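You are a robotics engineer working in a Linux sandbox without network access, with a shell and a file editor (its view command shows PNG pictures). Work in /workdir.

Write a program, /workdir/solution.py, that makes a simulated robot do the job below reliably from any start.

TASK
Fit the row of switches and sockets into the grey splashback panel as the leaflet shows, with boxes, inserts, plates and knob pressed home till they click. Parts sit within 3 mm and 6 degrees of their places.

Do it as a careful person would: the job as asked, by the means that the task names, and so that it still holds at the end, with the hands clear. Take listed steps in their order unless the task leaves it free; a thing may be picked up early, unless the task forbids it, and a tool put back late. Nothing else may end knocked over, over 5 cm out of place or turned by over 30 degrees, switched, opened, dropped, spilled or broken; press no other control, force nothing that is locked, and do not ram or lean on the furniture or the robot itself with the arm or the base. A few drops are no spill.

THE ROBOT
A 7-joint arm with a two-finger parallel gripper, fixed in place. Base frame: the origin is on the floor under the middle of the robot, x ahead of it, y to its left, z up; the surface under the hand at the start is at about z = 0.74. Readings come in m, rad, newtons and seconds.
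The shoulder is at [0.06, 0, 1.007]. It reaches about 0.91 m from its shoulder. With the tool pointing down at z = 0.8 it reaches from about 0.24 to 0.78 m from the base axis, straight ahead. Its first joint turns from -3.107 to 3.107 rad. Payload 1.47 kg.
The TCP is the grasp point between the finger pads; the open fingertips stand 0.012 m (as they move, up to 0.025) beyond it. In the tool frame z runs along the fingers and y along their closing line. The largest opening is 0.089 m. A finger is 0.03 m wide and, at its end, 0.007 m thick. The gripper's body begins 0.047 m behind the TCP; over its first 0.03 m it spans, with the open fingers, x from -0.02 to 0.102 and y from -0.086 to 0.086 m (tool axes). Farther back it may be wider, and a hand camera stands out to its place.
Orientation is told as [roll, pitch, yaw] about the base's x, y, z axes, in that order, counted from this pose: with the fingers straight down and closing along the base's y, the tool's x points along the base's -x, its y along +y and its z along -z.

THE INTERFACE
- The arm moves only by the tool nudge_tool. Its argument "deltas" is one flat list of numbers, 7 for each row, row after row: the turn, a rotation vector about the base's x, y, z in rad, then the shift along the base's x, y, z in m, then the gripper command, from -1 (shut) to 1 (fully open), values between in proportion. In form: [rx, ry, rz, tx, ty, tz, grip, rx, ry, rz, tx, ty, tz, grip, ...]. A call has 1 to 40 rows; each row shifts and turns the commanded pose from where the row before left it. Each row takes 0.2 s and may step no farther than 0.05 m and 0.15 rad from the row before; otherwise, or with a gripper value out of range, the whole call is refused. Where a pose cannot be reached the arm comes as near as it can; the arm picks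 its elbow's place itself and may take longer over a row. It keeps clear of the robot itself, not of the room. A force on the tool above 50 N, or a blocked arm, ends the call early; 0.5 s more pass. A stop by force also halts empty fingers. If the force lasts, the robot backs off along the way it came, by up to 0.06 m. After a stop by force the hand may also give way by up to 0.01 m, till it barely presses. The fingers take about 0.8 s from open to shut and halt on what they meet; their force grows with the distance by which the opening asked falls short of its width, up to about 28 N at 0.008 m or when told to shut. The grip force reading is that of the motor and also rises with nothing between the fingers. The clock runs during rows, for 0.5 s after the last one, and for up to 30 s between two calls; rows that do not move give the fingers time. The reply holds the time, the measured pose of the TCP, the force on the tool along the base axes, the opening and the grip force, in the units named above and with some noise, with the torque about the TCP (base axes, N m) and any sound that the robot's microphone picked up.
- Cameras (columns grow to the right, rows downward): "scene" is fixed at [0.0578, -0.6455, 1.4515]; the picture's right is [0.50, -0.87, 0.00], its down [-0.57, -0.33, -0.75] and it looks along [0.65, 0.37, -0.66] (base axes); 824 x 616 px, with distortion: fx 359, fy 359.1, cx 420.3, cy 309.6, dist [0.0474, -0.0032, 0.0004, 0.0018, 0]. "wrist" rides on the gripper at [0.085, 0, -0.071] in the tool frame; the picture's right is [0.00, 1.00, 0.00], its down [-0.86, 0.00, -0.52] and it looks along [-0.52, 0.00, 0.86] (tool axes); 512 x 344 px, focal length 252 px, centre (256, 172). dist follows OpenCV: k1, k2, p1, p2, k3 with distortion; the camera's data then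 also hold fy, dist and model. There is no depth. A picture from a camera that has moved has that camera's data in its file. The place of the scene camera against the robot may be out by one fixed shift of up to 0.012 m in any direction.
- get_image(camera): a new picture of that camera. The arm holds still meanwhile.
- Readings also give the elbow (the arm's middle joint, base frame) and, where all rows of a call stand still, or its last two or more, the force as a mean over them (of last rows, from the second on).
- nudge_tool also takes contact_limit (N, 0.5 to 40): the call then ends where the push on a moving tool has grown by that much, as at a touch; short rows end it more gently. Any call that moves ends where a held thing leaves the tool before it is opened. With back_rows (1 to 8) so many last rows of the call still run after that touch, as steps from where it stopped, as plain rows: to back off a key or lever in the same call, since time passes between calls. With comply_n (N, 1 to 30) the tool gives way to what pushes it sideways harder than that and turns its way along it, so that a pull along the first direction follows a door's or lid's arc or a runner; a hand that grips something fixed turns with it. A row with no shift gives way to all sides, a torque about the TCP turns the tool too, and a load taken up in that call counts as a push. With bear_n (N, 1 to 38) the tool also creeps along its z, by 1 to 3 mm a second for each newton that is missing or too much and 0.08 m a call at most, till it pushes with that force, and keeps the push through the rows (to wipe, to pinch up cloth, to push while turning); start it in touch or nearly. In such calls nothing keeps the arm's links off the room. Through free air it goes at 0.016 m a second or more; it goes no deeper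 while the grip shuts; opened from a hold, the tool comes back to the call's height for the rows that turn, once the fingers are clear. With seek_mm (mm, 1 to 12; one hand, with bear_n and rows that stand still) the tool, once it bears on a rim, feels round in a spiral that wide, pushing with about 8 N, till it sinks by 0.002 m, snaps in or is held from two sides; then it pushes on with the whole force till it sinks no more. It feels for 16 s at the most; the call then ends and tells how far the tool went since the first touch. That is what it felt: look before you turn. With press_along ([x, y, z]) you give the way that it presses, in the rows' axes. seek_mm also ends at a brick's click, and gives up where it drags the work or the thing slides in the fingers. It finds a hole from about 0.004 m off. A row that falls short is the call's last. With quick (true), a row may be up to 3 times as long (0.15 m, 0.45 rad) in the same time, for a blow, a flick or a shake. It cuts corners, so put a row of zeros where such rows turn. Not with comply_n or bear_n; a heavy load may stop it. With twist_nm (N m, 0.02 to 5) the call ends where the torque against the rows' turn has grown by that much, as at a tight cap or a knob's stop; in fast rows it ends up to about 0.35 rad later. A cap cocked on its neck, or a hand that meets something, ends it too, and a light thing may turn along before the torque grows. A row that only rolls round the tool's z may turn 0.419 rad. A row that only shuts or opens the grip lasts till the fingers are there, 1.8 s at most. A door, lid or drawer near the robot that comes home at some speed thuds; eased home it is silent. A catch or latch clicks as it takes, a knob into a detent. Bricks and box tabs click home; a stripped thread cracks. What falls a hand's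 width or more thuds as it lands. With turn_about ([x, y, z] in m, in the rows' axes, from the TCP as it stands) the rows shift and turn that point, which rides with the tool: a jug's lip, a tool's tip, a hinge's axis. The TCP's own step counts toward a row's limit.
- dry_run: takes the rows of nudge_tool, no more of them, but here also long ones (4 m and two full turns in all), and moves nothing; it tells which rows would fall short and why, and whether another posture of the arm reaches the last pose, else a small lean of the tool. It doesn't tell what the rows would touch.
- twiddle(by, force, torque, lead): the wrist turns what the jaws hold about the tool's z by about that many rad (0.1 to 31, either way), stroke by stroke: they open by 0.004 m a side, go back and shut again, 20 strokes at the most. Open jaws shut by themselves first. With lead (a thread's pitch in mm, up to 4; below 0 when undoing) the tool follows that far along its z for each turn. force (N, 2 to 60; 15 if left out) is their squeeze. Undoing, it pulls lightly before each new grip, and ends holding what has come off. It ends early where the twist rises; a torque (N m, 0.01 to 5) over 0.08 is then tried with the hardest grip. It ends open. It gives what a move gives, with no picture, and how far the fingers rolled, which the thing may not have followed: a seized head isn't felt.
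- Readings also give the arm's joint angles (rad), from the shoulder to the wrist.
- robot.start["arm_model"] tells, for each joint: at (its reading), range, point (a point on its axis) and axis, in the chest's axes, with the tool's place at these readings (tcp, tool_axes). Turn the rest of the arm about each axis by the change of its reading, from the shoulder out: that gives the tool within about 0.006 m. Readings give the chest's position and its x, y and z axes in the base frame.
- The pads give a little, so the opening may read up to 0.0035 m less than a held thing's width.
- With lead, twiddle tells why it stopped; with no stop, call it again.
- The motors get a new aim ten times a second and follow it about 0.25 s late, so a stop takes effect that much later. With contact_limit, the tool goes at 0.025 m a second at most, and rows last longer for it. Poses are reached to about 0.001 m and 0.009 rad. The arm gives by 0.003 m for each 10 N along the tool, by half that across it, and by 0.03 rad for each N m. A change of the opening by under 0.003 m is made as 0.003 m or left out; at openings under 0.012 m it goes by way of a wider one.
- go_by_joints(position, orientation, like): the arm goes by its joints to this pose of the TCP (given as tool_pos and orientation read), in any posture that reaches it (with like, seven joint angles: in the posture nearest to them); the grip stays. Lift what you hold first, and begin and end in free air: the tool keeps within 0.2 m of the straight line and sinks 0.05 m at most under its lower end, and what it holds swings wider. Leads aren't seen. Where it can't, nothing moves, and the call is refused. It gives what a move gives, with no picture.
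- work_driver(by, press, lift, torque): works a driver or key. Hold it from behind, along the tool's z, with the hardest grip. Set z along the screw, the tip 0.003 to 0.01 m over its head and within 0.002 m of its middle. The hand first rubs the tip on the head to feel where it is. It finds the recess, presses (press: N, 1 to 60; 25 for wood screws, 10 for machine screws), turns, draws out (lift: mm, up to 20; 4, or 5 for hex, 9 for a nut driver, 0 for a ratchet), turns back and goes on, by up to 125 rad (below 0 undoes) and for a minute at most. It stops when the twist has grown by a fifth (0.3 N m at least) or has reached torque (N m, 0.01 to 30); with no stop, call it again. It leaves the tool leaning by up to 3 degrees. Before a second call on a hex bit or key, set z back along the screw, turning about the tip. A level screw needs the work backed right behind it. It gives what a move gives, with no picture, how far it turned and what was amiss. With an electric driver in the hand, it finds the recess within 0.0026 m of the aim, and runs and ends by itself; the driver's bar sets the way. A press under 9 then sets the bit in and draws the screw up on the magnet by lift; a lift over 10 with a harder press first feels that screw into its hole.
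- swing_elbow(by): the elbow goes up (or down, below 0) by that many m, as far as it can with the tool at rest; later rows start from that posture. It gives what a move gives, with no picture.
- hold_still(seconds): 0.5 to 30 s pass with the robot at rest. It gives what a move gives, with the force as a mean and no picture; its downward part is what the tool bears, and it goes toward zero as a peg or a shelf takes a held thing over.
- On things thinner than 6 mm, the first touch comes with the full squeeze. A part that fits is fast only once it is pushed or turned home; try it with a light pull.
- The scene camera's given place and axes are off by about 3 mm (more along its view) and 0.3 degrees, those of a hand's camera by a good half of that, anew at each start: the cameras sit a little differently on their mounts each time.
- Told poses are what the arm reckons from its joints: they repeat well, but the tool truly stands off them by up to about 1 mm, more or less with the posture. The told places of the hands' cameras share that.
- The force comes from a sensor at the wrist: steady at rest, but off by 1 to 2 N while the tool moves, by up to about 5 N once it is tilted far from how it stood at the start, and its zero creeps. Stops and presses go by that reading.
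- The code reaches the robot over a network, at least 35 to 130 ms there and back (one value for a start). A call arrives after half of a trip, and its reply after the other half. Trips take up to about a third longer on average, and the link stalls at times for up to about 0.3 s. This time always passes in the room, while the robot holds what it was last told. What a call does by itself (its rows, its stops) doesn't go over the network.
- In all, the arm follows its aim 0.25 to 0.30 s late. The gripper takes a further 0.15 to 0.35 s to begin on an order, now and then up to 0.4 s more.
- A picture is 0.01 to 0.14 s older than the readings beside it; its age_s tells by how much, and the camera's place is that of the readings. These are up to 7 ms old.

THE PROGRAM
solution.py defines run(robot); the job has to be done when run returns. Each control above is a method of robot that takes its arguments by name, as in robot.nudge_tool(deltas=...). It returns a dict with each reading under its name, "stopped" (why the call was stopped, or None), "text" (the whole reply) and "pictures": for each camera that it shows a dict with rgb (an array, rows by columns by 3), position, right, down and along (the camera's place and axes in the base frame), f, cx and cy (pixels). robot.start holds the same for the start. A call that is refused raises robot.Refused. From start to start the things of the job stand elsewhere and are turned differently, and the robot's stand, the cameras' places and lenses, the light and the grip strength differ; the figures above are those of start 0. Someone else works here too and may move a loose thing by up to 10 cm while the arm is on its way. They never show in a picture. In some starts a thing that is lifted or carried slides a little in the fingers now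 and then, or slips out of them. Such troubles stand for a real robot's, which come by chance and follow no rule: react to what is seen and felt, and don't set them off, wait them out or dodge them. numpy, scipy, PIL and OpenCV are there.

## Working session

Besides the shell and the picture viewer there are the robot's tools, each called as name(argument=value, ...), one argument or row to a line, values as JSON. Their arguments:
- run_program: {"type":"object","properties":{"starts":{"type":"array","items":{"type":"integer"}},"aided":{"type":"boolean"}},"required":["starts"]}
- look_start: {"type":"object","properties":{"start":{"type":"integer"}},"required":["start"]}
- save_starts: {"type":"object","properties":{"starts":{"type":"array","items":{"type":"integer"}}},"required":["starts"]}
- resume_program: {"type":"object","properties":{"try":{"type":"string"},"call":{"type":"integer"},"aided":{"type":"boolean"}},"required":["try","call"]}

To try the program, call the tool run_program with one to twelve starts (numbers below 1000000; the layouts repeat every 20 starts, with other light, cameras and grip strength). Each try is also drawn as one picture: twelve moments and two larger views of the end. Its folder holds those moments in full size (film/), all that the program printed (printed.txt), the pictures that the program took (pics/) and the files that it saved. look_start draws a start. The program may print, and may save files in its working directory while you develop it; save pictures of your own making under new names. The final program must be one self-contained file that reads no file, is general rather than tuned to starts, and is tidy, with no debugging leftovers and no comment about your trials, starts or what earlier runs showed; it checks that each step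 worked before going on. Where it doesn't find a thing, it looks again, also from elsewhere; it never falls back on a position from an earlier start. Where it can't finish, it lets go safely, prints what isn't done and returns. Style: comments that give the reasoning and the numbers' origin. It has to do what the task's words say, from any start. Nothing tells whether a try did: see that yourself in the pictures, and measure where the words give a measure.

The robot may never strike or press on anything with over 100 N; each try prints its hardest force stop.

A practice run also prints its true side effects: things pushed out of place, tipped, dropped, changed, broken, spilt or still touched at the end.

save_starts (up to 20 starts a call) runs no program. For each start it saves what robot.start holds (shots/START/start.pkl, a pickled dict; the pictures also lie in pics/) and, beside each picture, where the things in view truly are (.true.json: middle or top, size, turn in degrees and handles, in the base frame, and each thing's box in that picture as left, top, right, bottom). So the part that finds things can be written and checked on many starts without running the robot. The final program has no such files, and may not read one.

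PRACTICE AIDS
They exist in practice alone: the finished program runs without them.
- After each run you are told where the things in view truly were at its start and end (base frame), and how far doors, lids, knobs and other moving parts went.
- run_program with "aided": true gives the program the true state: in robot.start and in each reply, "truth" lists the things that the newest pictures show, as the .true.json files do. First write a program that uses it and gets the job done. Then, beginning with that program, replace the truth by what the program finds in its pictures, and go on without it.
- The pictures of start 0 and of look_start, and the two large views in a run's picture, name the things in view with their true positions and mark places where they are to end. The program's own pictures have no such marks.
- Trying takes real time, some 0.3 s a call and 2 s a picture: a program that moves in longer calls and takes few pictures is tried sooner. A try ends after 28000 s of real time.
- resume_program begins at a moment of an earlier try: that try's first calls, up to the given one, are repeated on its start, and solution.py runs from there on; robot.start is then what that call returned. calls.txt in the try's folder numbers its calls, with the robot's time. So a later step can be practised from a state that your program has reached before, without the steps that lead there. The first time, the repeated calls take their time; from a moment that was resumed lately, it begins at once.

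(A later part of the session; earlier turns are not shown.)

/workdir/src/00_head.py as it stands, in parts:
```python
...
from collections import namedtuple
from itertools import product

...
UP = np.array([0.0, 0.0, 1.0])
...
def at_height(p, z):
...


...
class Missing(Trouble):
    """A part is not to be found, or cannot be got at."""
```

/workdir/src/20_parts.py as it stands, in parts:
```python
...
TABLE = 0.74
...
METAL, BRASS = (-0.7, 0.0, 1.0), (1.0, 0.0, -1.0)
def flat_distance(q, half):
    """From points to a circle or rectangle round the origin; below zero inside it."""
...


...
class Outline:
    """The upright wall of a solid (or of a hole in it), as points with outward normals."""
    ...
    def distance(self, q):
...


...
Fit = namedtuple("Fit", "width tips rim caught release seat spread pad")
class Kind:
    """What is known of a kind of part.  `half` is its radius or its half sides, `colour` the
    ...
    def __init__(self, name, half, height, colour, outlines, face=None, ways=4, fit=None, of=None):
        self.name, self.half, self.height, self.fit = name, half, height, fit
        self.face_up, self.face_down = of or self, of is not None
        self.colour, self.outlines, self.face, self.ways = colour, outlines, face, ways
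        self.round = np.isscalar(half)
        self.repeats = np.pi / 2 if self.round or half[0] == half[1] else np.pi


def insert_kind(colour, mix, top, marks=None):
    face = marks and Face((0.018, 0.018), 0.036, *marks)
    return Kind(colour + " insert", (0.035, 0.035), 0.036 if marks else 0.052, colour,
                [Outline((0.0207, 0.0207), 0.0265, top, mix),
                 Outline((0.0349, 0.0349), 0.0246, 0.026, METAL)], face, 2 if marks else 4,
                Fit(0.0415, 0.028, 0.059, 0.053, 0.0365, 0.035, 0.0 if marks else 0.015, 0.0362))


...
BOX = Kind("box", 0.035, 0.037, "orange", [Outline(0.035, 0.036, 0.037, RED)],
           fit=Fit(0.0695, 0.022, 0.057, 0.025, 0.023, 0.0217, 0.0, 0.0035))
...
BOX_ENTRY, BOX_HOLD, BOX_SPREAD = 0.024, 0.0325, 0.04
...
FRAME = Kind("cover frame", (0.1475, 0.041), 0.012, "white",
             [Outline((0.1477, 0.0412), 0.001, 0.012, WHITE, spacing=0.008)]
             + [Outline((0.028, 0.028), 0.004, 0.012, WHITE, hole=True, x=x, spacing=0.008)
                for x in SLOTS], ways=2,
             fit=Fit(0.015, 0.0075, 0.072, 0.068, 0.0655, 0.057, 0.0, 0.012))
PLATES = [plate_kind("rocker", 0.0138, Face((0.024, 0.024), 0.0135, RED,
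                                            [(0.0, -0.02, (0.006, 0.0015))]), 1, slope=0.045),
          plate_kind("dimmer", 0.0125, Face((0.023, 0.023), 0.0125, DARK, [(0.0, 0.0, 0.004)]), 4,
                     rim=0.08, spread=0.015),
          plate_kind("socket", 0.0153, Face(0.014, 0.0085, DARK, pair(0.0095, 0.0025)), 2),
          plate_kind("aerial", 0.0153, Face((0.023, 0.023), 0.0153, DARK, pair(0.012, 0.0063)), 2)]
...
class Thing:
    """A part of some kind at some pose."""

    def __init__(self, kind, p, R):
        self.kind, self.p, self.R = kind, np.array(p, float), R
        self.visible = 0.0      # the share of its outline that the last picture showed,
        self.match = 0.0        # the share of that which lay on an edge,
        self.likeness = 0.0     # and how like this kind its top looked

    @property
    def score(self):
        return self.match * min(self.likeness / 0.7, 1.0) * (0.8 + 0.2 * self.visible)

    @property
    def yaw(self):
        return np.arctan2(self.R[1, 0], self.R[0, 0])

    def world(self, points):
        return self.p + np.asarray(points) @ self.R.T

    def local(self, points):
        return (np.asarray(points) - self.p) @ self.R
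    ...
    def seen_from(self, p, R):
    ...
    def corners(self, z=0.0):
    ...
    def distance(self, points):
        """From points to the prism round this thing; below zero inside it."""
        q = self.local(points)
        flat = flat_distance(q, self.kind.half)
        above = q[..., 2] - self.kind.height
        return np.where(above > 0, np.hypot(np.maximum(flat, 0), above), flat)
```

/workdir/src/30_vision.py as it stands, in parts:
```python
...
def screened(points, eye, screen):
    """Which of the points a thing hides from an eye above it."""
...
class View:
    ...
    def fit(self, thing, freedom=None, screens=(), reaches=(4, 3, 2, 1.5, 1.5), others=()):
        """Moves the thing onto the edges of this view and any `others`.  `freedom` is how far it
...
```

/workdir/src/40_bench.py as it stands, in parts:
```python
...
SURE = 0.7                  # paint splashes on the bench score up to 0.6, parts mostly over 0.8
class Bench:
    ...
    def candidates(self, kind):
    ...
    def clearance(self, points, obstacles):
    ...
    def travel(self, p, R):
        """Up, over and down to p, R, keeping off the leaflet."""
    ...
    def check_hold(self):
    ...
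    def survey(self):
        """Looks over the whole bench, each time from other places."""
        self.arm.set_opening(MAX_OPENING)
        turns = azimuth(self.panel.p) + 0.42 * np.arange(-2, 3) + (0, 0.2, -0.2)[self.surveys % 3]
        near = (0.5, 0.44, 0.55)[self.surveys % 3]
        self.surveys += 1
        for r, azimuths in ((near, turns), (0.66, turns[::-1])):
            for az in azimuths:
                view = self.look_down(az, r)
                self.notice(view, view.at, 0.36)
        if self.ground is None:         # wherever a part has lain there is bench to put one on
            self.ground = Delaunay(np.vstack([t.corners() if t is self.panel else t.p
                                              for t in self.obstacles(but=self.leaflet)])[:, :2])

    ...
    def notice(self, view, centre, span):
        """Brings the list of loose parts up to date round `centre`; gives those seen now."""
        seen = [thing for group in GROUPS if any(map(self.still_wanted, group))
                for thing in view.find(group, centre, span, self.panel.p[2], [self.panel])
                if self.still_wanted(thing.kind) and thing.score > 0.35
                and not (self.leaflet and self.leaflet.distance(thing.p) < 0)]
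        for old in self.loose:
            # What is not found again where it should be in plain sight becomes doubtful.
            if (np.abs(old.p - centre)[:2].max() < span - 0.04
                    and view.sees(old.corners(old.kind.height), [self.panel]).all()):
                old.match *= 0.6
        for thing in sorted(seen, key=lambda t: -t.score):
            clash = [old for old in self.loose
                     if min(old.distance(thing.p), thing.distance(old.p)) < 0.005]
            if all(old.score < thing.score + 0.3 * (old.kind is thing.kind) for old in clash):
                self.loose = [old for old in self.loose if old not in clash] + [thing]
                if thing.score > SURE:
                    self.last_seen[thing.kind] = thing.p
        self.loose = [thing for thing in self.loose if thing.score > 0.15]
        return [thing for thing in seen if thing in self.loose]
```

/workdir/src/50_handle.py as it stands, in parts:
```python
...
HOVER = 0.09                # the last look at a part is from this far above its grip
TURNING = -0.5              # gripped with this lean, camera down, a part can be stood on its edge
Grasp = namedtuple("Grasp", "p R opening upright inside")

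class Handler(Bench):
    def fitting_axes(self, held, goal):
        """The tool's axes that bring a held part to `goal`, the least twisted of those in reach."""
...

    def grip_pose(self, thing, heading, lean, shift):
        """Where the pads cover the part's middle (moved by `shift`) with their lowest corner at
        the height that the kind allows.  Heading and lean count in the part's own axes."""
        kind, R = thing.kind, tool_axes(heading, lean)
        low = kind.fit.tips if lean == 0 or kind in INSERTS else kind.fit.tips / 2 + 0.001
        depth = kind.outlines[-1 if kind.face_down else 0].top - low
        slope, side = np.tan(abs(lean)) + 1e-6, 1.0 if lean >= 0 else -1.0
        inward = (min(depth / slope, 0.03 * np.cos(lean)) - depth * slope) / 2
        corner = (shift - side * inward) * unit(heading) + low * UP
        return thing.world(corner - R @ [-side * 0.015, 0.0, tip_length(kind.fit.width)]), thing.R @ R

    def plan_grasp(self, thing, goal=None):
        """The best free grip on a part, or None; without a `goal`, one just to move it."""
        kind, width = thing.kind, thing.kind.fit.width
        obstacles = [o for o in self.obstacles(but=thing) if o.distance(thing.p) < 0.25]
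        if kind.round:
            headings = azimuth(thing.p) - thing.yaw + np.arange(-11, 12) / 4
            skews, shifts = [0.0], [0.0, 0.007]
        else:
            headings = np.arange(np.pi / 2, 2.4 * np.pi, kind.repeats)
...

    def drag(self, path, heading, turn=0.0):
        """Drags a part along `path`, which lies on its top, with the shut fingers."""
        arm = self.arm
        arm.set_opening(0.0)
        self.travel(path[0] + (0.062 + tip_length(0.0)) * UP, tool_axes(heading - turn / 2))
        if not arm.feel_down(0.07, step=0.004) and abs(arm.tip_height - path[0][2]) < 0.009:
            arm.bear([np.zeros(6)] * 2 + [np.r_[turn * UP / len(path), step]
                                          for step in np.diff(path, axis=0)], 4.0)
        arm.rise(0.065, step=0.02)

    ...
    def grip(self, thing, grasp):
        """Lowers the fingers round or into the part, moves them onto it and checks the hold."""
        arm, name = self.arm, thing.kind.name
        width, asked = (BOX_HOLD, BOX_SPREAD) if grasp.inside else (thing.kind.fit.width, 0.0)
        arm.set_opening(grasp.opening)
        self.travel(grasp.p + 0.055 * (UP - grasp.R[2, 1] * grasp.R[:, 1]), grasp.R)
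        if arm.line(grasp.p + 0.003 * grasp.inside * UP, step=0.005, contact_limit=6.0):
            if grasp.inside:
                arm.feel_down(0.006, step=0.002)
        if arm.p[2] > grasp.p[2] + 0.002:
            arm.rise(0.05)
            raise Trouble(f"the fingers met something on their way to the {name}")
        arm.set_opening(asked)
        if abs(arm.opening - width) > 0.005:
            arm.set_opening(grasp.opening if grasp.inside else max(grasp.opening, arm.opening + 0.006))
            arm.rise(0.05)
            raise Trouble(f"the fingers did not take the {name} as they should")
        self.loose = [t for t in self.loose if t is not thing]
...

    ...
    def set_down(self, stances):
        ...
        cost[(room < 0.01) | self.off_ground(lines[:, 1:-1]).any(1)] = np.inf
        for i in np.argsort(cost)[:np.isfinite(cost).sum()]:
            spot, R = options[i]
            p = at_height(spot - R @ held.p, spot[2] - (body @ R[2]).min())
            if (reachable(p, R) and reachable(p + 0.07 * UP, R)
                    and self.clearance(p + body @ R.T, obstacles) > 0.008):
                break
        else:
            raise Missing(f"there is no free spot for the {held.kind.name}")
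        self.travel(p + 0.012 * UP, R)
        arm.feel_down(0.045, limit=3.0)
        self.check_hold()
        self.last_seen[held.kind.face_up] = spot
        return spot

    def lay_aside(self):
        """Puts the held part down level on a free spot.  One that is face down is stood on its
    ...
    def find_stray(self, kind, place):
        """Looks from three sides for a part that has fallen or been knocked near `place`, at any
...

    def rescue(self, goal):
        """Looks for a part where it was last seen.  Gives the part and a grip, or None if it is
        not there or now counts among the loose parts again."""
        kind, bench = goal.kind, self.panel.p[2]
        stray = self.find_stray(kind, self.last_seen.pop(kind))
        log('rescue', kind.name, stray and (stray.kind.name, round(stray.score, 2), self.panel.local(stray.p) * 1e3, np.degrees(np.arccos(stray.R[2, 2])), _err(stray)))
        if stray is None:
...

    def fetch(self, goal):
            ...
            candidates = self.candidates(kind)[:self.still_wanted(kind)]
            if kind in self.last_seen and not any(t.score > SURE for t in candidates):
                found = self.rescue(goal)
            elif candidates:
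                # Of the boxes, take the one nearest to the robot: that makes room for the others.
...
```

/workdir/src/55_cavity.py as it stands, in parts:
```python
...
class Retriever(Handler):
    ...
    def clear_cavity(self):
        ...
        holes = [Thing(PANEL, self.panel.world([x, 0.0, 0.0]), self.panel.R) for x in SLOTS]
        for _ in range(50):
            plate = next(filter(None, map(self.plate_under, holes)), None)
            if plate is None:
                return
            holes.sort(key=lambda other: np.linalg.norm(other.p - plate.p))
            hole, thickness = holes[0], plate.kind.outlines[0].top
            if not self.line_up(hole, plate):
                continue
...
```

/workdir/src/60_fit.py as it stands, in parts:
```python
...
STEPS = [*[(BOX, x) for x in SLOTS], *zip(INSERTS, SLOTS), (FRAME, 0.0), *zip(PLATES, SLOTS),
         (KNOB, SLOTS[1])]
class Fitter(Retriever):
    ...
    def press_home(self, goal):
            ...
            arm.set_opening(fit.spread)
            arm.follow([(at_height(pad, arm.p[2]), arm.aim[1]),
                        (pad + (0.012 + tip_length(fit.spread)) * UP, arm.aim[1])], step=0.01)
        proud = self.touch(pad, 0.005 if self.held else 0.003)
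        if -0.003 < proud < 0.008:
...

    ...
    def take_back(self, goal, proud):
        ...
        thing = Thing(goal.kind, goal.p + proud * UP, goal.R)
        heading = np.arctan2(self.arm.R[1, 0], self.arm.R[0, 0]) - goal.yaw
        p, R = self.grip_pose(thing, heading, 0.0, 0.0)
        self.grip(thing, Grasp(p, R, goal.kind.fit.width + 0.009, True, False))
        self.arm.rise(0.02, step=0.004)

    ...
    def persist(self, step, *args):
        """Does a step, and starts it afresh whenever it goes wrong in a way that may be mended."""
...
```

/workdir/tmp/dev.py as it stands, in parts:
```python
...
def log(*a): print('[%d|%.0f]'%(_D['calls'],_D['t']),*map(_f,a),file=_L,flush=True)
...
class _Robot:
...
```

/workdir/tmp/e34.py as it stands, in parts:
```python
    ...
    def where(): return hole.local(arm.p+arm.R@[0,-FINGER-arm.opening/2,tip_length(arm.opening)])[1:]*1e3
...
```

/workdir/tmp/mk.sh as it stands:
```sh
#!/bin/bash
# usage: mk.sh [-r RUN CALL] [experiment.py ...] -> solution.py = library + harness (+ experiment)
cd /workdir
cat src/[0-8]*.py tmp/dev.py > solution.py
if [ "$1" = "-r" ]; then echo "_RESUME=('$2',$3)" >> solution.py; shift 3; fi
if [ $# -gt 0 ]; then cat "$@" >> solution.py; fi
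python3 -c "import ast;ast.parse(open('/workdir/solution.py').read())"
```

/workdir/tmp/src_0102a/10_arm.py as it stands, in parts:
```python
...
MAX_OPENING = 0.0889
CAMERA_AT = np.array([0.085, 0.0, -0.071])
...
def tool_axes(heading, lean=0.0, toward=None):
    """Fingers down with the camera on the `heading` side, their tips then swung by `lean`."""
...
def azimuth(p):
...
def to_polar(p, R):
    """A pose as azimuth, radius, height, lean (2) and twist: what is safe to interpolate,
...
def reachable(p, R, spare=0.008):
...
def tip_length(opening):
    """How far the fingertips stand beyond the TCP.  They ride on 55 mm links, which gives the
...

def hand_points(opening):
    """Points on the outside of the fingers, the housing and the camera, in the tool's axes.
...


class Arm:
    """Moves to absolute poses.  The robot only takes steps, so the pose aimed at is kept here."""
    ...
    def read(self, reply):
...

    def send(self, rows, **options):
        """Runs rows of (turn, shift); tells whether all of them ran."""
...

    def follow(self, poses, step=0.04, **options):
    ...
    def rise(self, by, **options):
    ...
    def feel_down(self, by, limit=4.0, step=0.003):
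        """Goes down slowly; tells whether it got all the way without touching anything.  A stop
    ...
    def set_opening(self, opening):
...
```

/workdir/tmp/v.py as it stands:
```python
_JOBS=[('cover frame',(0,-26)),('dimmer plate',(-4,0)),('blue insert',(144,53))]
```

```bash
cd /workdir && python3 - <<'EOF'
def sub(p,a,b):
    s=open(p).read(); assert s.count(a)==1,(p,a,s.count(a)); open(p,'w').write(s.replace(a,b))
# upright press
sub('src/60_fit.py','''            arm.follow([(at_height(pad, arm.p[2]), arm.aim[1]),
                        (pad + (0.012 + tip_length(fit.spread)) * UP, arm.aim[1])], step=0.01)
''','''            R = tool_axes(arm.heading)  # upright: a finger's corner would press off the middle
            arm.follow([(at_height(pad, arm.p[2]), R),
                        (pad + (0.012 + tip_length(fit.spread)) * UP, R)], step=0.01)
''')
sub('src/60_fit.py','''        heading = np.arctan2(self.arm.R[1, 0], self.arm.R[0, 0]) - goal.yaw
        p, R = self.grip_pose(thing, heading, 0.0, 0.0)
        self.grip(thing, Grasp(p, R, goal.kind.fit.width + 0.009, True, False))
''','''        width = goal.kind.fit.width
        p, R = self.grip_pose(thing, width, self.arm.heading - goal.yaw, 0.0, 0.0)
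        self.grip(thing, Grasp(p, R, width, width + 0.009, True, False))
''')
sub('src/10_arm.py','''    def send(self, rows''','''    @property
    def heading(self):
        return np.arctan2(self.R[1, 0], self.R[0, 0])

    def send(self, rows''')
# tiers
sub('src/20_parts.py','''        self.round = np.isscalar(half)
''','''        self.tiers = [(half, height)]       # the upright prisms that it fills
        self.round = np.isscalar(half)
''')
sub('src/20_parts.py','''    return Kind(colour + " insert", (0.035, 0.035), 0.036 if marks else 0.052, colour,
                [Outline((0.0207, 0.0207), 0.0265, top, mix),
                 Outline((0.0349, 0.0349), 0.0246, 0.026, METAL)], face, 2 if marks else 4,
                Fit(0.0415, 0.028, 0.059, 0.053, 0.0365, 0.035, 0.0 if marks else 0.015, 0.0362))
''','''    kind = Kind(colour + " insert", (0.035, 0.035), 0.036 if marks else 0.052, colour,
                [Outline((0.0207, 0.0207), 0.0265, top, mix),
                 Outline((0.0349, 0.0349), 0.0246, 0.026, METAL)], face, 2 if marks else 4,
                Fit(0.0415, 0.028, 0.059, 0.053, 0.0365, 0.035, 0.0 if marks else 0.015, 0.0362))
    kind.tiers = [(kind.half, 0.027), ((0.021, 0.021), 0.036), (0.004, kind.height)]
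    return kind
''')
sub('src/20_parts.py','''        """From points to the prism round this thing; below zero inside it."""
        q = self.local(points)
        flat = flat_distance(q, self.kind.half)
        above = q[..., 2] - self.kind.height
        return np.where(above > 0, np.hypot(np.maximum(flat, 0), above), flat)
''','''        """From points to this thing and all under it; below zero inside."""
        q, distances = self.local(points), []
        for half, height in self.kind.tiers:
            flat, above = flat_distance(q, half), q[..., 2] - height
            distances.append(np.where(above > 0, np.hypot(np.maximum(flat, 0), above), flat))
        return np.min(distances, 0)
''')
# survey, clash
sub('src/40_bench.py','''        near = (0.5, 0.44, 0.55)[self.surveys % 3]
        self.surveys += 1
        for r, azimuths in ((near, turns), (0.66, turns[::-1])):
''','''        self.surveys += 1
        for r, azimuths in ((0.36, turns[::2]), (0.52, turns[::-1]), (0.66, turns)):
''')
sub('src/40_bench.py','''                self.loose = [old for old in self.loose if old not in clash] + [thing]
''','''                # A doubtful sighting does not rule out a part of another kind.
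                gone = [old for old in clash if old.kind is thing.kind or thing.score > SURE]
                self.loose = [old for old in self.loose if old not in gone] + [thing]
''')
# grips
sub('src/50_handle.py','''"p R opening upright inside"''','''"p R width opening upright inside"''')
sub('src/50_handle.py','''def grip_pose(self, thing, heading''','''def grip_pose(self, thing, width, heading''')
sub('src/50_handle.py','''tip_length(kind.fit.width)]), thing.R @ R''','''tip_length(width)]), thing.R @ R''')
s=open('src/50_handle.py').read()
a=s.index('    def plan_grasp'); b=s.index('    def drag(')
s=s[:a]+'''    def grips(self, thing, upright):
        """The grips to choose from: width, heading, skew from square, lean and shift."""
        kind, width = thing.kind, thing.kind.fit.width
        if kind.round:
            headings = azimuth(thing.p) - thing.yaw + np.arange(-11, 12) / 4
            skews, shifts = [0.0], [0.0, 0.007, -0.007]
        else:
            headings = np.arange(np.pi / 2, 2.4 * np.pi, kind.repeats)
            skews, shifts = [0.0, 0.15, -0.15, 0.3, -0.3], [0.0, 0.007, -0.007, 0.014, -0.014]
        if upright:
            return product([BOX_HOLD if kind is BOX else width], headings, [0.0], [0.0],
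                           shifts[:1 if kind is BOX else 3])
        grips = list(product([width], headings, skews, np.arange(-5, 8) * 0.14, shifts))
        if kind.face_up is FRAME:       # where its middle bar is not free, the jaws just span it
            grips += product([0.0824], [0.0, np.pi], [0.0], [0.0], [0.0])
        return grips

    def plan_grasp(self, thing, goal=None):
        """The best free grip on a part, or None; without a `goal`, one just to move it."""
        kind = thing.kind
        obstacles = [o for o in self.obstacles(but=thing) if o.distance(thing.p) < 0.25]
        for upright in (True, False) if goal else (False,):
            best, least, inside = None, np.inf, upright and kind is BOX
            for width, heading, skew, lean, shift in self.grips(thing, upright):
                p, R = self.grip_pose(thing, width, heading + skew, lean, shift)
                if inside:
                    p = thing.world((kind.fit.pad + tip_length(BOX_ENTRY)) * UP)
                cost = (2 * np.arccos(min(-R[2, 2], 1.0)) + 4 * abs(skew) + 60 * abs(shift)
                        + 0.2 * abs(to_polar(p, R)[5]) + 4 * (kind.face_down and lean > TURNING)
                        + 2 * (width > kind.fit.width))
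                if cost > least or not (reachable(p, R) and reachable(p + 0.07 * UP, R)):
                    continue
                if upright:
                    fitting = self.fitting_axes(thing.seen_from(p, R), goal)
                    if fitting is None:
                        continue
                    cost += 0.2 * abs(to_polar(goal.p, fitting)[5])
                if goal:    # the part should not be hidden behind the panel in the last look at it
                    cost += 1.5 * np.mean(screened(thing.corners(), p + HOVER * UP + R @ CAMERA_AT,
                                                   self.panel))
                for play in [0.0] if inside else [0.016, 0.008]:
                    opening = min(width + play, MAX_OPENING)
                    points = p + hand_points(opening) @ R.T
                    room = min([0.012] + [o.distance(points).min() for o in obstacles])
                    total = cost + 120 * (0.012 - room) + 75 * (0.016 - play)
                    if (room > 0.002 and total < least and points[:, 2].min() > TABLE - 0.004
                            and points[-40:, 2].min() > TABLE + 0.012):
                        least = total
                        best = Grasp(p, R, width, BOX_ENTRY if inside else opening, upright, inside)
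            if best:
                return best
        return None

'''+s[b:]
open('src/50_handle.py','w').write(s)
sub('src/50_handle.py','''        width, asked = (BOX_HOLD, BOX_SPREAD) if grasp.inside else (thing.kind.fit.width, 0.0)
''','')
sub('src/50_handle.py','''        arm.set_opening(asked)
        if abs(arm.opening - width) > 0.005:''','''        arm.set_opening(BOX_SPREAD if grasp.inside else 0.0)
        if abs(arm.opening - grasp.width) > 0.005:''')
sub('src/10_arm.py','''def hand_points(opening):''','''@lru_cache(16)
def hand_points(opening):''')
sub('src/00_head.py','''from itertools''','''from functools import lru_cache
from itertools''')
# guarded set-down
sub('src/50_handle.py','''        for i in np.argsort(cost)[:np.isfinite(cost).sum()]:
            spot, R = options[i]
            p = at_height(spot - R @ held.p, spot[2] - (body @ R[2]).min())
            if (reachable(p, R) and reachable(p + 0.07 * UP, R)
                    and self.clearance(p + body @ R.T, obstacles) > 0.008):
                break
        else:
            raise Missing(f"there is no free spot for the {held.kind.name}")
        self.travel(p + 0.012 * UP, R)
        arm.feel_down(0.045, limit=3.0)
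        self.check_hold()
        self.last_seen[held.kind.face_up] = spot
        return spot
''','''        taken = []
        for i in np.argsort(cost)[:np.isfinite(cost).sum()]:
            spot, R = options[i]
            p = at_height(spot - R @ held.p, spot[2] - (body @ R[2]).min())
            if (not (reachable(p, R) and reachable(p + 0.07 * UP, R))
                    or self.clearance(p + body @ R.T, obstacles) < 0.008
                    or any(np.linalg.norm(spot - other) < 0.09 for other in taken)):
                continue
            self.travel(p + 0.055 * UP, R)
            if arm.feel_down(0.045, step=0.005):
                arm.feel_down(0.04, limit=3.0)
            self.check_hold()
            log('  level', (arm.p[2] - p[2]) * 1e3)
            if arm.p[2] < p[2] + 0.008 or len(taken) == 3:
                self.last_seen[held.kind.face_up] = spot
                return spot
            taken.append(spot)          # it has landed on something
            arm.rise(0.02)
        raise Missing(f"there is no free spot for the {held.kind.name}")
''')
sub('src/50_handle.py','''    def rescue(self, goal):''','''    def astray(self, kind):
        """Whether a part that has been seen is no longer known to lie flat and face up."""
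        return kind in self.last_seen and not any(t.score > SURE for t in self.candidates(kind))

    def rescue(self, kind, goal=None):''')
sub('src/50_handle.py','''        kind, bench = goal.kind, self.panel.p[2]
        stray = self.find_stray(kind, self.last_seen.pop(kind))
''','''        stray, bench = self.find_stray(kind, self.last_seen.pop(kind)), self.panel.p[2]
''')
sub('src/50_handle.py','''            if kind in self.last_seen and not any(t.score > SURE for t in candidates):
                found = self.rescue(goal)
''','''            if self.astray(kind):
                found = self.rescue(kind, goal)
''')
sub('src/55_cavity.py','''        for _ in range(50):
''','''        for _ in range(50):
            for kind in filter(self.astray, PLATES):    # one that fell may lie in the way
                found = self.rescue(kind)
                if found:
                    self.grip(*found)
                    self.lay_aside()
''')
EOF
cat > tmp/e44.py <<'EOF'
def run(robot):
    j=Fitter(_Robot(robot))
    try:
        for kind,x in STEPS[len(j.fitted):][:_N]:
            j.persist(j.fit_part,Thing(kind,j.panel.world([x,0.0,kind.fit.seat]),j.panel.R))
    except Trouble as e: log('GAVE UP',e)
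    except Exception: log(traceback.format_exc())
EOF
echo "_N=2" > tmp/v.py; tmp/mk.sh -r 100_start231 318 tmp/v.py tmp/e44.py
```

```text
(no output)
```

resume_program(
  try="100_start231",
  call=318,
  aided=true,
)

```text
start 231: the program ran to its end; ended at 704 s after 65 calls; force stops 0; side effects: none; picture: runs/101_start231/film.png
truly, at the start (base frame, m): cover frame middle [0.365, -0.029, 0.746], turned -86.0 degrees; flush box middle [0.34, 0.196, 0.758], turned 81.0 degrees; flush box middle [0.525, 0.3, 0.758], turned 37.0 degrees; flush box middle [0.644, 0.185, 0.758], turned -179.0 degrees; flush box middle [0.468, 0.473, 0.758], turned 16.0 degrees; red light switch insert middle [0.664, -0.018, 0.758], turned 92.0 degrees; blue dimmer insert middle [0.354, -0.289, 0.766], turned 56.0 degrees; black socket insert middle [0.696, -0.422, 0.758], turned 83.0 degrees; green aerial insert middle [0.374, -0.442, 0.758], turned 86.0 degrees; rocker plate middle [0.549, -0.237, 0.748], turned -11.0 degrees; dimmer plate middle [0.524, 0.06, 0.746], turned 8.0 degrees; socket plate middle [0.521, -0.34, 0.748], turned -74.0 degrees; aerial plate middle [0.661, 0.311, 0.748], turned -147.0 degrees; dimmer knob middle [0.594, -0.516, 0.747], turned 31.0 degrees
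truly, at the end (base frame, m): cover frame middle [0.519, -0.02, 0.803], turned 90.0 degrees; blue dimmer insert middle [0.518, 0.016, 0.801], turned 90.0 degrees; black socket insert middle [0.518, -0.056, 0.793], turned 91.0 degrees; green aerial insert middle [0.518, -0.127, 0.793], turned 90.0 degrees; rocker plate middle [0.518, 0.086, 0.812], turned -90.0 degrees; dimmer plate middle [0.404, 0.291, 0.746], turned 132.0 degrees; socket plate middle [0.521, -0.34, 0.748], turned -74.0 degrees; dimmer knob middle [0.594, -0.516, 0.747], turned 31.0 degrees; leaflet middle [0.847, 0.006, 0.873], turned -83.0 degrees
```

```bash
cd /workdir && tmp/L "" . 200 | grep -v '  fine\|  try' | head -50
```

```text
[318|0] SNAP 318 fit_part cover frame
[329|599] rescue cover frame ('cover frame', 0.97, array([-2.1,  3.9, 61. ]), np.float64(3.522035766263345), 'true-est [ 0.3  0.7 -0. ] yaw -0.1 tilt 3')
[329|599]   grasp (array([-0. ,  0.5,  0.8, -0. ,  0.1, -1.5]), 88.9, False)
[332|609]   grip 82.0 F [-0.1 -0.2 -0.2] q [-0.2  0.2  0.2  2.2 -0.1  0.8  1.6]
[335|620]   level 0.2565
[335|620]   set down at [-400.   -20.1    0. ] polar [ 0.7  0.6  0.8 -0.  -0.   0.8] q [ 0.2  0.8  0.6  1.7 -0.6  0.8 -0.4] F [ 0.  -0.1  0.4]
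[339|626] approach #6 cover frame score 1.00 true-est [ 0.2  0.1 -0. ] yaw 0.4 tilt 0 r 0.58 lean 0.00 twist -0.77 open 31 upright 5.1s
[343|636]   grip 15.1 F [ 0.1 -0.2 -0.1] q [ 0.4  0.7  0.4  1.8 -0.3  0.8  1. ]
[345|642]   match 0.8857 0.8857
[345|642]   held #7 True shift [ 0.4  0.5 -0.2] turn [-5.5 -3.4 -0.2] true-est [-0.6 -0.1  0.3] yaw 0.3 tilt 0 open 15.1
[351|650]   lower True [-0.2 -0.3  8.5] F [-0.1 -0.2 -0.6]
[356|657]   touch 3.5001
[357|661]   touch 0.5999
[360|667]   touch 0.4999
[361|668] SNAP 361 fit_part rocker plate
[364|673] approach #8 rocker plate score 0.95 true-est [ 0.4 -0.7  0.4] yaw 0.0 tilt 0 r 0.54 lean 0.00 twist 1.83 open 71 upright 2.9s
[368|681]   grip 54.3 F [ 0.  -0.2  0. ] q [-0.6  0.5  0.1  1.9 -0.1  0.7 -1.7]
[370|686]   match 0.8654 0.8654
[370|686]   held #9 True shift [-0.3  0.3  0.1] turn [-1.5  4.2  0.6] true-est [0.2 0.6 0.7] yaw 0.1 tilt 0 open 54.3
[374|692]   lower True [-0.5 -0.2  5.4] F [-0.1 -0.4  0.5]
[380|700]   touch 2.5000
[381|702]     bear 22.0000 0.8183 [-7.6 -1.2 23.8]
[382|703]   proud 0.5065 9 9
[383|704]   pressed true-est [0.6 0.  0.4] yaw 0.0 tilt 0
```

```bash
cd /workdir && cat > tmp/e45.py <<'EOF'
_rng=np.random.default_rng(_SEED); _S={'arm':0}
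_travel=Fitter.travel; _send=Arm.send
def _tr(s,p,R):
    who=traceback.extract_stack()[-2].name
    _S['go']=s.held is not None and _S['arm'] and who==_S['who']
    try: return _travel(s,p,R)
    finally: _S['go']=False
def _se(arm,rows,**o):
    if not _S.get('go'): return _send(arm,rows,**o)
    _S['go']=False; _S['arm']=0; j=_D['job']; n=min(len(rows),38)
    k=int(_rng.integers(min(5,n),n+1)) if _rng.random()<0.6 else int(min(n,_rng.integers(5,9)))
    rows=rows[:k]+[np.zeros(6)]; g=2*(j.hold+0.006)/MAX_OPENING-1; log('FORCED DROP',j.held.kind.name,_S['who'],k,n)
    arm.read(arm.robot.nudge_tool(deltas=[float(v) for i,r in enumerate(rows) for v in (*r,g if i>=len(rows)-3 else -1.0)]))
    arm.grip=g; arm.aim=arm.p,arm.R; _send(arm,[np.zeros(6)]*3); arm.grip=-1.0; _send(arm,[np.zeros(6)]); return False
Fitter.travel=_tr; Arm.send=_se
_fp=Fitter.fit_part
def _f2(s,goal):
    if _S.get('last') is not goal and goal.kind is not BOX:
        _S.update(last=goal,arm=1,who='measure_held' if _rng.random()<0.6 else 'lower_in')
    return _fp(s,goal)
Fitter.fit_part=_f2
EOF
echo "import os; _SEED=int.from_bytes(os.urandom(3),'big')" > tmp/v.py; tmp/mk.sh tmp/v.py tmp/e45.py
```

```text
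(no output)
```

run_program(
  starts=[222,224,225,227],
  aided=true,
)

```text
start 222: the program ran to its end; ended at 1345 s after 756 calls; force stops 0; side effects: none; picture: runs/102_start222/film.png
truly, at the start (base frame, m): cover frame middle [0.377, 0.16, 0.746], turned -39.0 degrees; flush box middle [0.219, 0.317, 0.758], turned -40.0 degrees; flush box middle [0.117, 0.376, 0.758], turned -49.0 degrees; flush box middle [0.264, 0.405, 0.758], turned 141.0 degrees; flush box middle [0.176, 0.46, 0.758], turned -25.0 degrees; red light switch insert middle [0.541, -0.053, 0.758], turned 103.0 degrees; blue dimmer insert middle [0.769, -0.045, 0.766], turned 70.0 degrees; black socket insert middle [0.651, 0.287, 0.758], turned 133.0 degrees; green aerial insert middle [0.704, -0.144, 0.758], turned 64.0 degrees; rocker plate middle [0.677, 0.022, 0.748], turned 154.0 degrees; dimmer plate middle [0.258, 0.684, 0.746], turned -119.0 degrees; socket plate middle [0.609, 0.127, 0.748], turned 0.0 degrees; aerial plate middle [0.263, 0.563, 0.748], turned -65.0 degrees; dimmer knob middle [0.718, 0.127, 0.747], turned 150.0 degrees
truly, at the end (base frame, m): cover frame middle [0.451, 0.282, 0.803], turned -45.0 degrees; blue dimmer insert middle [0.426, 0.307, 0.801], turned 135.0 degrees; black socket insert middle [0.476, 0.256, 0.793], turned 136.0 degrees; rocker plate middle [0.376, 0.357, 0.812], turned -45.0 degrees; dimmer plate middle [0.426, 0.307, 0.81], turned -45.0 degrees; socket plate middle [0.476, 0.256, 0.812], turned -45.0 degrees; aerial plate middle [0.526, 0.206, 0.812], turned 45.0 degrees; dimmer knob middle [0.426, 0.307, 0.824], turned -165.0 degrees; leaflet middle [0.69, 0.492, 0.873], turned -42.0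 degrees
the red insert has slipped out of the fingers
the blue insert has slipped out of the fingers
the black insert has slipped out of the fingers
the green insert has slipped out of the fingers
the cover frame has slipped out of the fingers
the rocker plate has slipped out of the fingers
the dimmer plate has slipped out of the fingers
the socket plate has slipped out of the fingers
the aerial plate has slipped out of the fingers
the knob has slipped out of the fingers
the knob does not go in
All parts are fitted.

start 224: the program ran to its end; ended at 464 s after 224 calls; force stops 0; side effects: none; picture: runs/102_start224/film.png
truly, at the start (base frame, m): cover frame middle [0.309, 0.232, 0.746], turned -44.0 degrees; flush box middle [0.431, 0.452, 0.758], turned 41.0 degrees; flush box middle [0.006, 0.522, 0.758], turned 167.0 degrees; flush box middle [0.229, 0.567, 0.758], turned -75.0 degrees; flush box middle [0.103, 0.44, 0.758], turned 126.0 degrees; red light switch insert middle [0.478, 0.082, 0.758], turned -19.0 degrees; blue dimmer insert middle [0.524, 0.37, 0.766], turned -62.0 degrees; black socket insert middle [0.749, 0.044, 0.758], turned 39.0 degrees; green aerial insert middle [0.536, -0.021, 0.758], turned -94.0 degrees; rocker plate middle [0.644, 0.102, 0.748], turned -32.0 degrees; dimmer plate middle [0.379, 0.545, 0.746], turned -37.0 degrees; socket plate middle [0.7, 0.187, 0.748], turned -150.0 degrees; aerial plate middle [0.179, 0.691, 0.748], turned -104.0 degrees; dimmer knob middle [0.545, 0.235, 0.747], turned -118.0 degrees
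truly, at the end (base frame, m): cover frame middle [0.309, 0.23, 0.746], turned -44.0 degrees; flush box middle [0.456, 0.277, 0.78], turned 34.0 degrees; flush box middle [0.406, 0.327, 0.78], turned 117.0 degrees; flush box middle [0.355, 0.377, 0.78], turned -103.0 degrees; flush box middle [0.305, 0.427, 0.78], turned 86.0 degrees; red light switch insert middle [0.242, 0.355, 0.783], turned 21.0 degrees; blue dimmer insert middle [0.524, 0.37, 0.766], turned -62.0 degrees; black socket insert middle [0.749, 0.044, 0.758], turned 39.0 degrees; green aerial insert middle [0.536, -0.021, 0.758], turned -94.0 degrees; rocker plate middle [0.644, 0.102, 0.748], turned -32.0 degrees; dimmer plate middle [0.379, 0.545, 0.746], turned -37.0 degrees; socket plate middle [0.7, 0.187, 0.748], turned -150.0 degrees; aerial plate middle [0.179, 0.691, 0.748], turned -104.0 degrees; dimmer knob middle [0.545, 0.235, 0.747], turned -118.0 degrees; leaflet middle [0.545, 0.644, 0.873], turned -47.0 degrees
the fingers did not take the red insert as they should
the red insert has slipped out of the fingers
the red insert is not to be found
Not fitted: red insert, blue insert, black insert, green insert, cover frame, rocker plate, dimmer plate, socket plate, aerial plate, knob

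start 225: the program ran to its end; ended at 822 s after 453 calls; force stops 0; side effects: none; picture: runs/102_start225/film.png
truly, at the start (base frame, m): cover frame middle [0.272, 0.281, 0.746], turned -45.0 degrees; flush box middle [0.057, 0.448, 0.758], turned -92.0 degrees; flush box middle [-0.036, 0.537, 0.758], turned -30.0 degrees; flush box middle [0.416, 0.482, 0.758], turned 136.0 degrees; flush box middle [0.245, 0.546, 0.758], turned -124.0 degrees; red light switch insert middle [0.554, 0.338, 0.758], turned 143.0 degrees; blue dimmer insert middle [0.418, 0.081, 0.766], turned -77.0 degrees; black socket insert middle [0.6, 0.209, 0.758], turned -175.0 degrees; green aerial insert middle [0.496, -0.021, 0.758], turned 69.0 degrees; rocker plate middle [0.735, 0.283, 0.748], turned -133.0 degrees; dimmer plate middle [0.052, 0.635, 0.746], turned -119.0 degrees; socket plate middle [0.749, 0.107, 0.748], turned -151.0 degrees; aerial plate middle [0.213, 0.788, 0.748], turned 4.0 degrees; dimmer knob middle [0.562, 0.038, 0.747], turned -160.0 degrees; leaflet middle [0.61, 0.592, 0.873], turned -48.0 degrees
truly, at the end (base frame, m): 
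the red insert has slipped out of the fingers
the blue insert has slipped out of the fingers
the black insert has slipped out of the fingers
the fingers did not take the green insert as they should
the green insert has slipped out of the fingers
the cover frame has slipped out of the fingers
the cover frame is not to be found
Not fitted: cover frame, rocker plate, dimmer plate, socket plate, aerial plate, knob

start 227: the program ran to its end; ended at 656 s after 340 calls; force stops 0; side effects: none; picture: runs/102_start227/film.png
truly, at the start (base frame, m): cover frame middle [0.437, 0.261, 0.746], turned -48.0 degrees; flush box middle [0.201, 0.443, 0.758], turned -41.0 degrees; flush box middle [0.267, 0.655, 0.758], turned 41.0 degrees; flush box middle [0.497, 0.542, 0.758], turned 49.0 degrees; flush box middle [0.077, 0.603, 0.758], turned 168.0 degrees; red light switch insert middle [0.668, 0.212, 0.758], turned 147.0 degrees; blue dimmer insert middle [0.604, 0.095, 0.766], turned -147.0 degrees; black socket insert middle [0.825, 0.268, 0.758], turned 72.0 degrees; green aerial insert middle [0.856, 0.09, 0.758], turned -105.0 degrees; rocker plate middle [0.726, 0.109, 0.748], turned -18.0 degrees; dimmer plate middle [0.421, 0.655, 0.746], turned -97.0 degrees; socket plate middle [0.789, -0.069, 0.748], turned 4.0 degrees; aerial plate middle [0.279, 0.516, 0.748], turned 3.0 degrees; dimmer knob middle [0.732, 0.005, 0.747], turned -44.0 degrees
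truly, at the end (base frame, m): cover frame middle [0.437, 0.261, 0.746], turned -48.0 degrees; flush box middle [0.562, 0.312, 0.78], turned 13.0 degrees; red light switch insert middle [0.411, 0.463, 0.793], turned -45.0 degrees; blue dimmer insert middle [0.461, 0.413, 0.801], turned -135.0 degrees; black socket insert middle [0.512, 0.362, 0.795], turned 117.0 degrees; green aerial insert middle [0.856, 0.09, 0.758], turned -105.0 degrees; rocker plate middle [0.726, 0.109, 0.748], turned -18.0 degrees; dimmer plate middle [0.421, 0.655, 0.746], turned -97.0 degrees; socket plate middle [0.789, -0.069, 0.748], turned 4.0 degrees; aerial plate middle [0.279, 0.516, 0.748], turned 3.0 degrees; dimmer knob middle [0.732, 0.005, 0.747], turned -44.0 degrees; leaflet middle [0.659, 0.666, 0.873], turned -46.0 degrees
the fingers did not take the box as they should
the red insert has slipped out of the fingers
the blue insert has slipped out of the fingers
the black insert has slipped out of the fingers
the black insert is not to be found
Not fitted: black insert, green insert, cover frame, rocker plate, dimmer plate, socket plate, aerial plate, knob
```

```bash
cd /workdir; for d in runs/102*; do echo == $d; grep -E 'FORCED|rescue|  grasp|RESULT|PRINT|heard|Trace|level' $d/log.txt | grep -v 'slipped out' | sed 's/np.float64//; s/array//; s/  */ /g' | cut -c1-170; done
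```

```text
== runs/102_start222
[140|288] FORCED DROP red insert measure_held 8 27
[152|306] rescue red insert None
[183|369] FORCED DROP blue insert measure_held 12 34
[199|396] rescue blue insert ('blue insert', 0.91, ([288.1, 19.7, -0.4]), (0.13683321263964732), 'true-est [-0.1 -0.1 0.2] yaw 0.7 tilt 0')
[230|449] FORCED DROP black insert measure_held 8 16
[242|466] rescue black insert None
[275|528] FORCED DROP green insert lower_in 6 7
[291|555] rescue green insert ('green insert', 0.92, ([106.4, -0.1, 37. ]), (1.2618058282699243), 'true-est [ 0.4 0.6 -0.1] yaw 89.8 tilt 1')
[291|555] grasp (([0.4, 0.5, 0.8, 0. , 0. , 1.3]), 57.5, True)
[322|608] FORCED DROP cover frame lower_in 6 7
[338|637] rescue cover frame ('cover frame', 0.95, ([ 1.5, -19.3, 65. ]), (11.202698038109393), 'true-est [-0.5 1.1 -0.1] yaw -0.2 tilt 11')
[338|637] grasp (([ 0.6, 0.5, 0.8, -0. , 0.1, 0.2]), 31.0, False)
[345|656] level 0.8871
[375|711] FORCED DROP rocker plate measure_held 5 31
[387|728] rescue rocker plate None
[419|791] FORCED DROP dimmer plate lower_in 5 7
[435|815] rescue dimmer plate ('upturned dimmer plate', (0.88), ([ 36. , -111.6, 0.1]), np.float64(2.3323780340798135), 'true-est [-0.9 0.6 -0.5] yaw 0.0 tilt 180')
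[435|815] grasp (([ 0.5, 0.4, 0.8, 0.2, -0.5, -2.9]), 71.00000000000001, False)
[443|842] level 1.0058
[459|873] rescue dimmer plate None
[494|932] level 0.0969
[503|948] FORCED DROP socket plate measure_held 16 17
[519|976] rescue socket plate ('upturned socket plate', 0.89, ([ -16.7, -125.6, -0.1]), (0.7683994852751417), 'true-est [-0.2 -0. 0.3] yaw -0.1 tilt 180')
[519|976] grasp (([ 0.6, 0.4, 0.8, -0.2, -0.5, 2.8]), 71.00000000000001, False)
[526|998] level -0.0123
[542|1028] rescue socket plate None
[576|1085] FORCED DROP aerial plate lower_in 6 7
[592|1108] rescue aerial plate ('aerial plate', 0.92, ([ 94.2, -34. , 70.2]), (6.011313947197919), 'true-est [-0.2 0.8 0.1] yaw 89.8 tilt 5')
[592|1108] grasp (([ 0.4, 0.5, 0.8, 0. , -0.1, -1.1]), 71.00000000000001, True)
[621|1153] rescue knob None
[627|1164] FORCED DROP knob measure_held 11 25
[643|1189] rescue knob ('knob', 0.84, ([144.5, 48.9, 64.2]), (9.058565012294443), 'true-est [-0.1 1. 1.2] yaw 0.0 tilt 45')
[643|1189] grasp (([ 0.4, 0.6, 0.8, -0. , -0.2, -0.2]), 47.5, True)
[721|1295] PRINT the knob does not go in
[724|1302] level 7.7163
[754|1343] PRINT All parts are fitted.
[756|1345] RESULT fitted 14 clicks 13 bad ['aerial plate'] real 1104s
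== runs/102_start224
[140|285] PRINT the fingers did not take the red insert as they should
[149|301] FORCED DROP red insert measure_held 21 24
[165|331] rescue red insert None
[220|457] PRINT the red insert is not to be found
[222|460] PRINT Not fitted: red insert, blue insert, black insert, green insert, cover frame, rocker plate, dimmer plate, socket plate, aerial plate, knob
[224|464] RESULT fitted 4 clicks 4 bad ['cover frame', 'rocker plate', 'dimmer plate', 'socket plate', 'aerial plate', 'knob'] real 393s
== runs/102_start225
[135|260] FORCED DROP red insert measure_held 8 21
[151|287] rescue red insert ('red insert', 0.91, ([41.6, 66.4, 56.5]), (0.17385932554322656), 'true-est [0.3 0.4 0.5] yaw 90.0 tilt 0')
[151|287] grasp (([ 0.8, 0.5, 0.8, -0. , -0. , 0.1]), 57.5, True)
[178|334] FORCED DROP blue insert measure_held 6 17
[190|350] rescue blue insert None
[219|403] FORCED DROP black insert measure_held 5 18
[235|428] rescue black insert ('black insert', 0.97, ([202.5, 39.1, 15. ]), (33.44729955452354), 'true-est [ 0.5 0.4 -0.9] yaw -80.0 tilt 32')
[235|428] grasp (([ 0.4, 0.6, 0.8, 0.5, 0.2, -0.4]), 57.5, True)
[263|476] PRINT the fingers did not take the green insert as they should
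[274|492] FORCED DROP green insert lower_in 6 7
[290|517] rescue green insert ('green insert', 1.0, ([102.8, -0. , 46.5]), (17.359870112911505), 'true-est [ 0.9 0.7 -0.6] yaw -88.4 tilt 17')
[290|517] grasp (([ 0.6, 0.5, 0.8, 0.3, -0. , -1.4]), 57.5, True)
[331|586] FORCED DROP cover frame measure_held 5 6
[343|600] rescue cover frame None
[357|629] rescue cover frame None
[371|655] rescue cover frame None
[385|683] rescue cover frame None
[399|712] rescue cover frame None
[413|741] rescue cover frame None
[427|768] rescue cover frame None
[441|797] rescue cover frame None
[449|816] PRINT the cover frame is not to be found
[451|820] PRINT Not fitted: cover frame, rocker plate, dimmer plate, socket plate, aerial plate, knob
[453|822] RESULT fitted 8 clicks 8 bad [] real 751s
== runs/102_start227
[101|199] PRINT the fingers did not take the box as they should
[113|223] level -0.3468
[167|332] FORCED DROP red insert measure_held 6 25
[179|349] rescue red insert None
[209|407] FORCED DROP blue insert measure_held 5 21
[221|423] rescue blue insert None
[256|487] level 0.2986
[267|506] FORCED DROP black insert lower_in 6 7
[283|532] rescue black insert None
[336|650] PRINT the black insert is not to be found
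[338|653] PRINT Not fitted: black insert, green insert, cover frame, rocker plate, dimmer plate, socket plate, aerial plate, knob
[340|656] RESULT fitted 6 clicks 6 bad ['cover frame', 'rocker plate', 'dimmer plate', 'socket plate', 'aerial plate', 'knob'] real 554s
```

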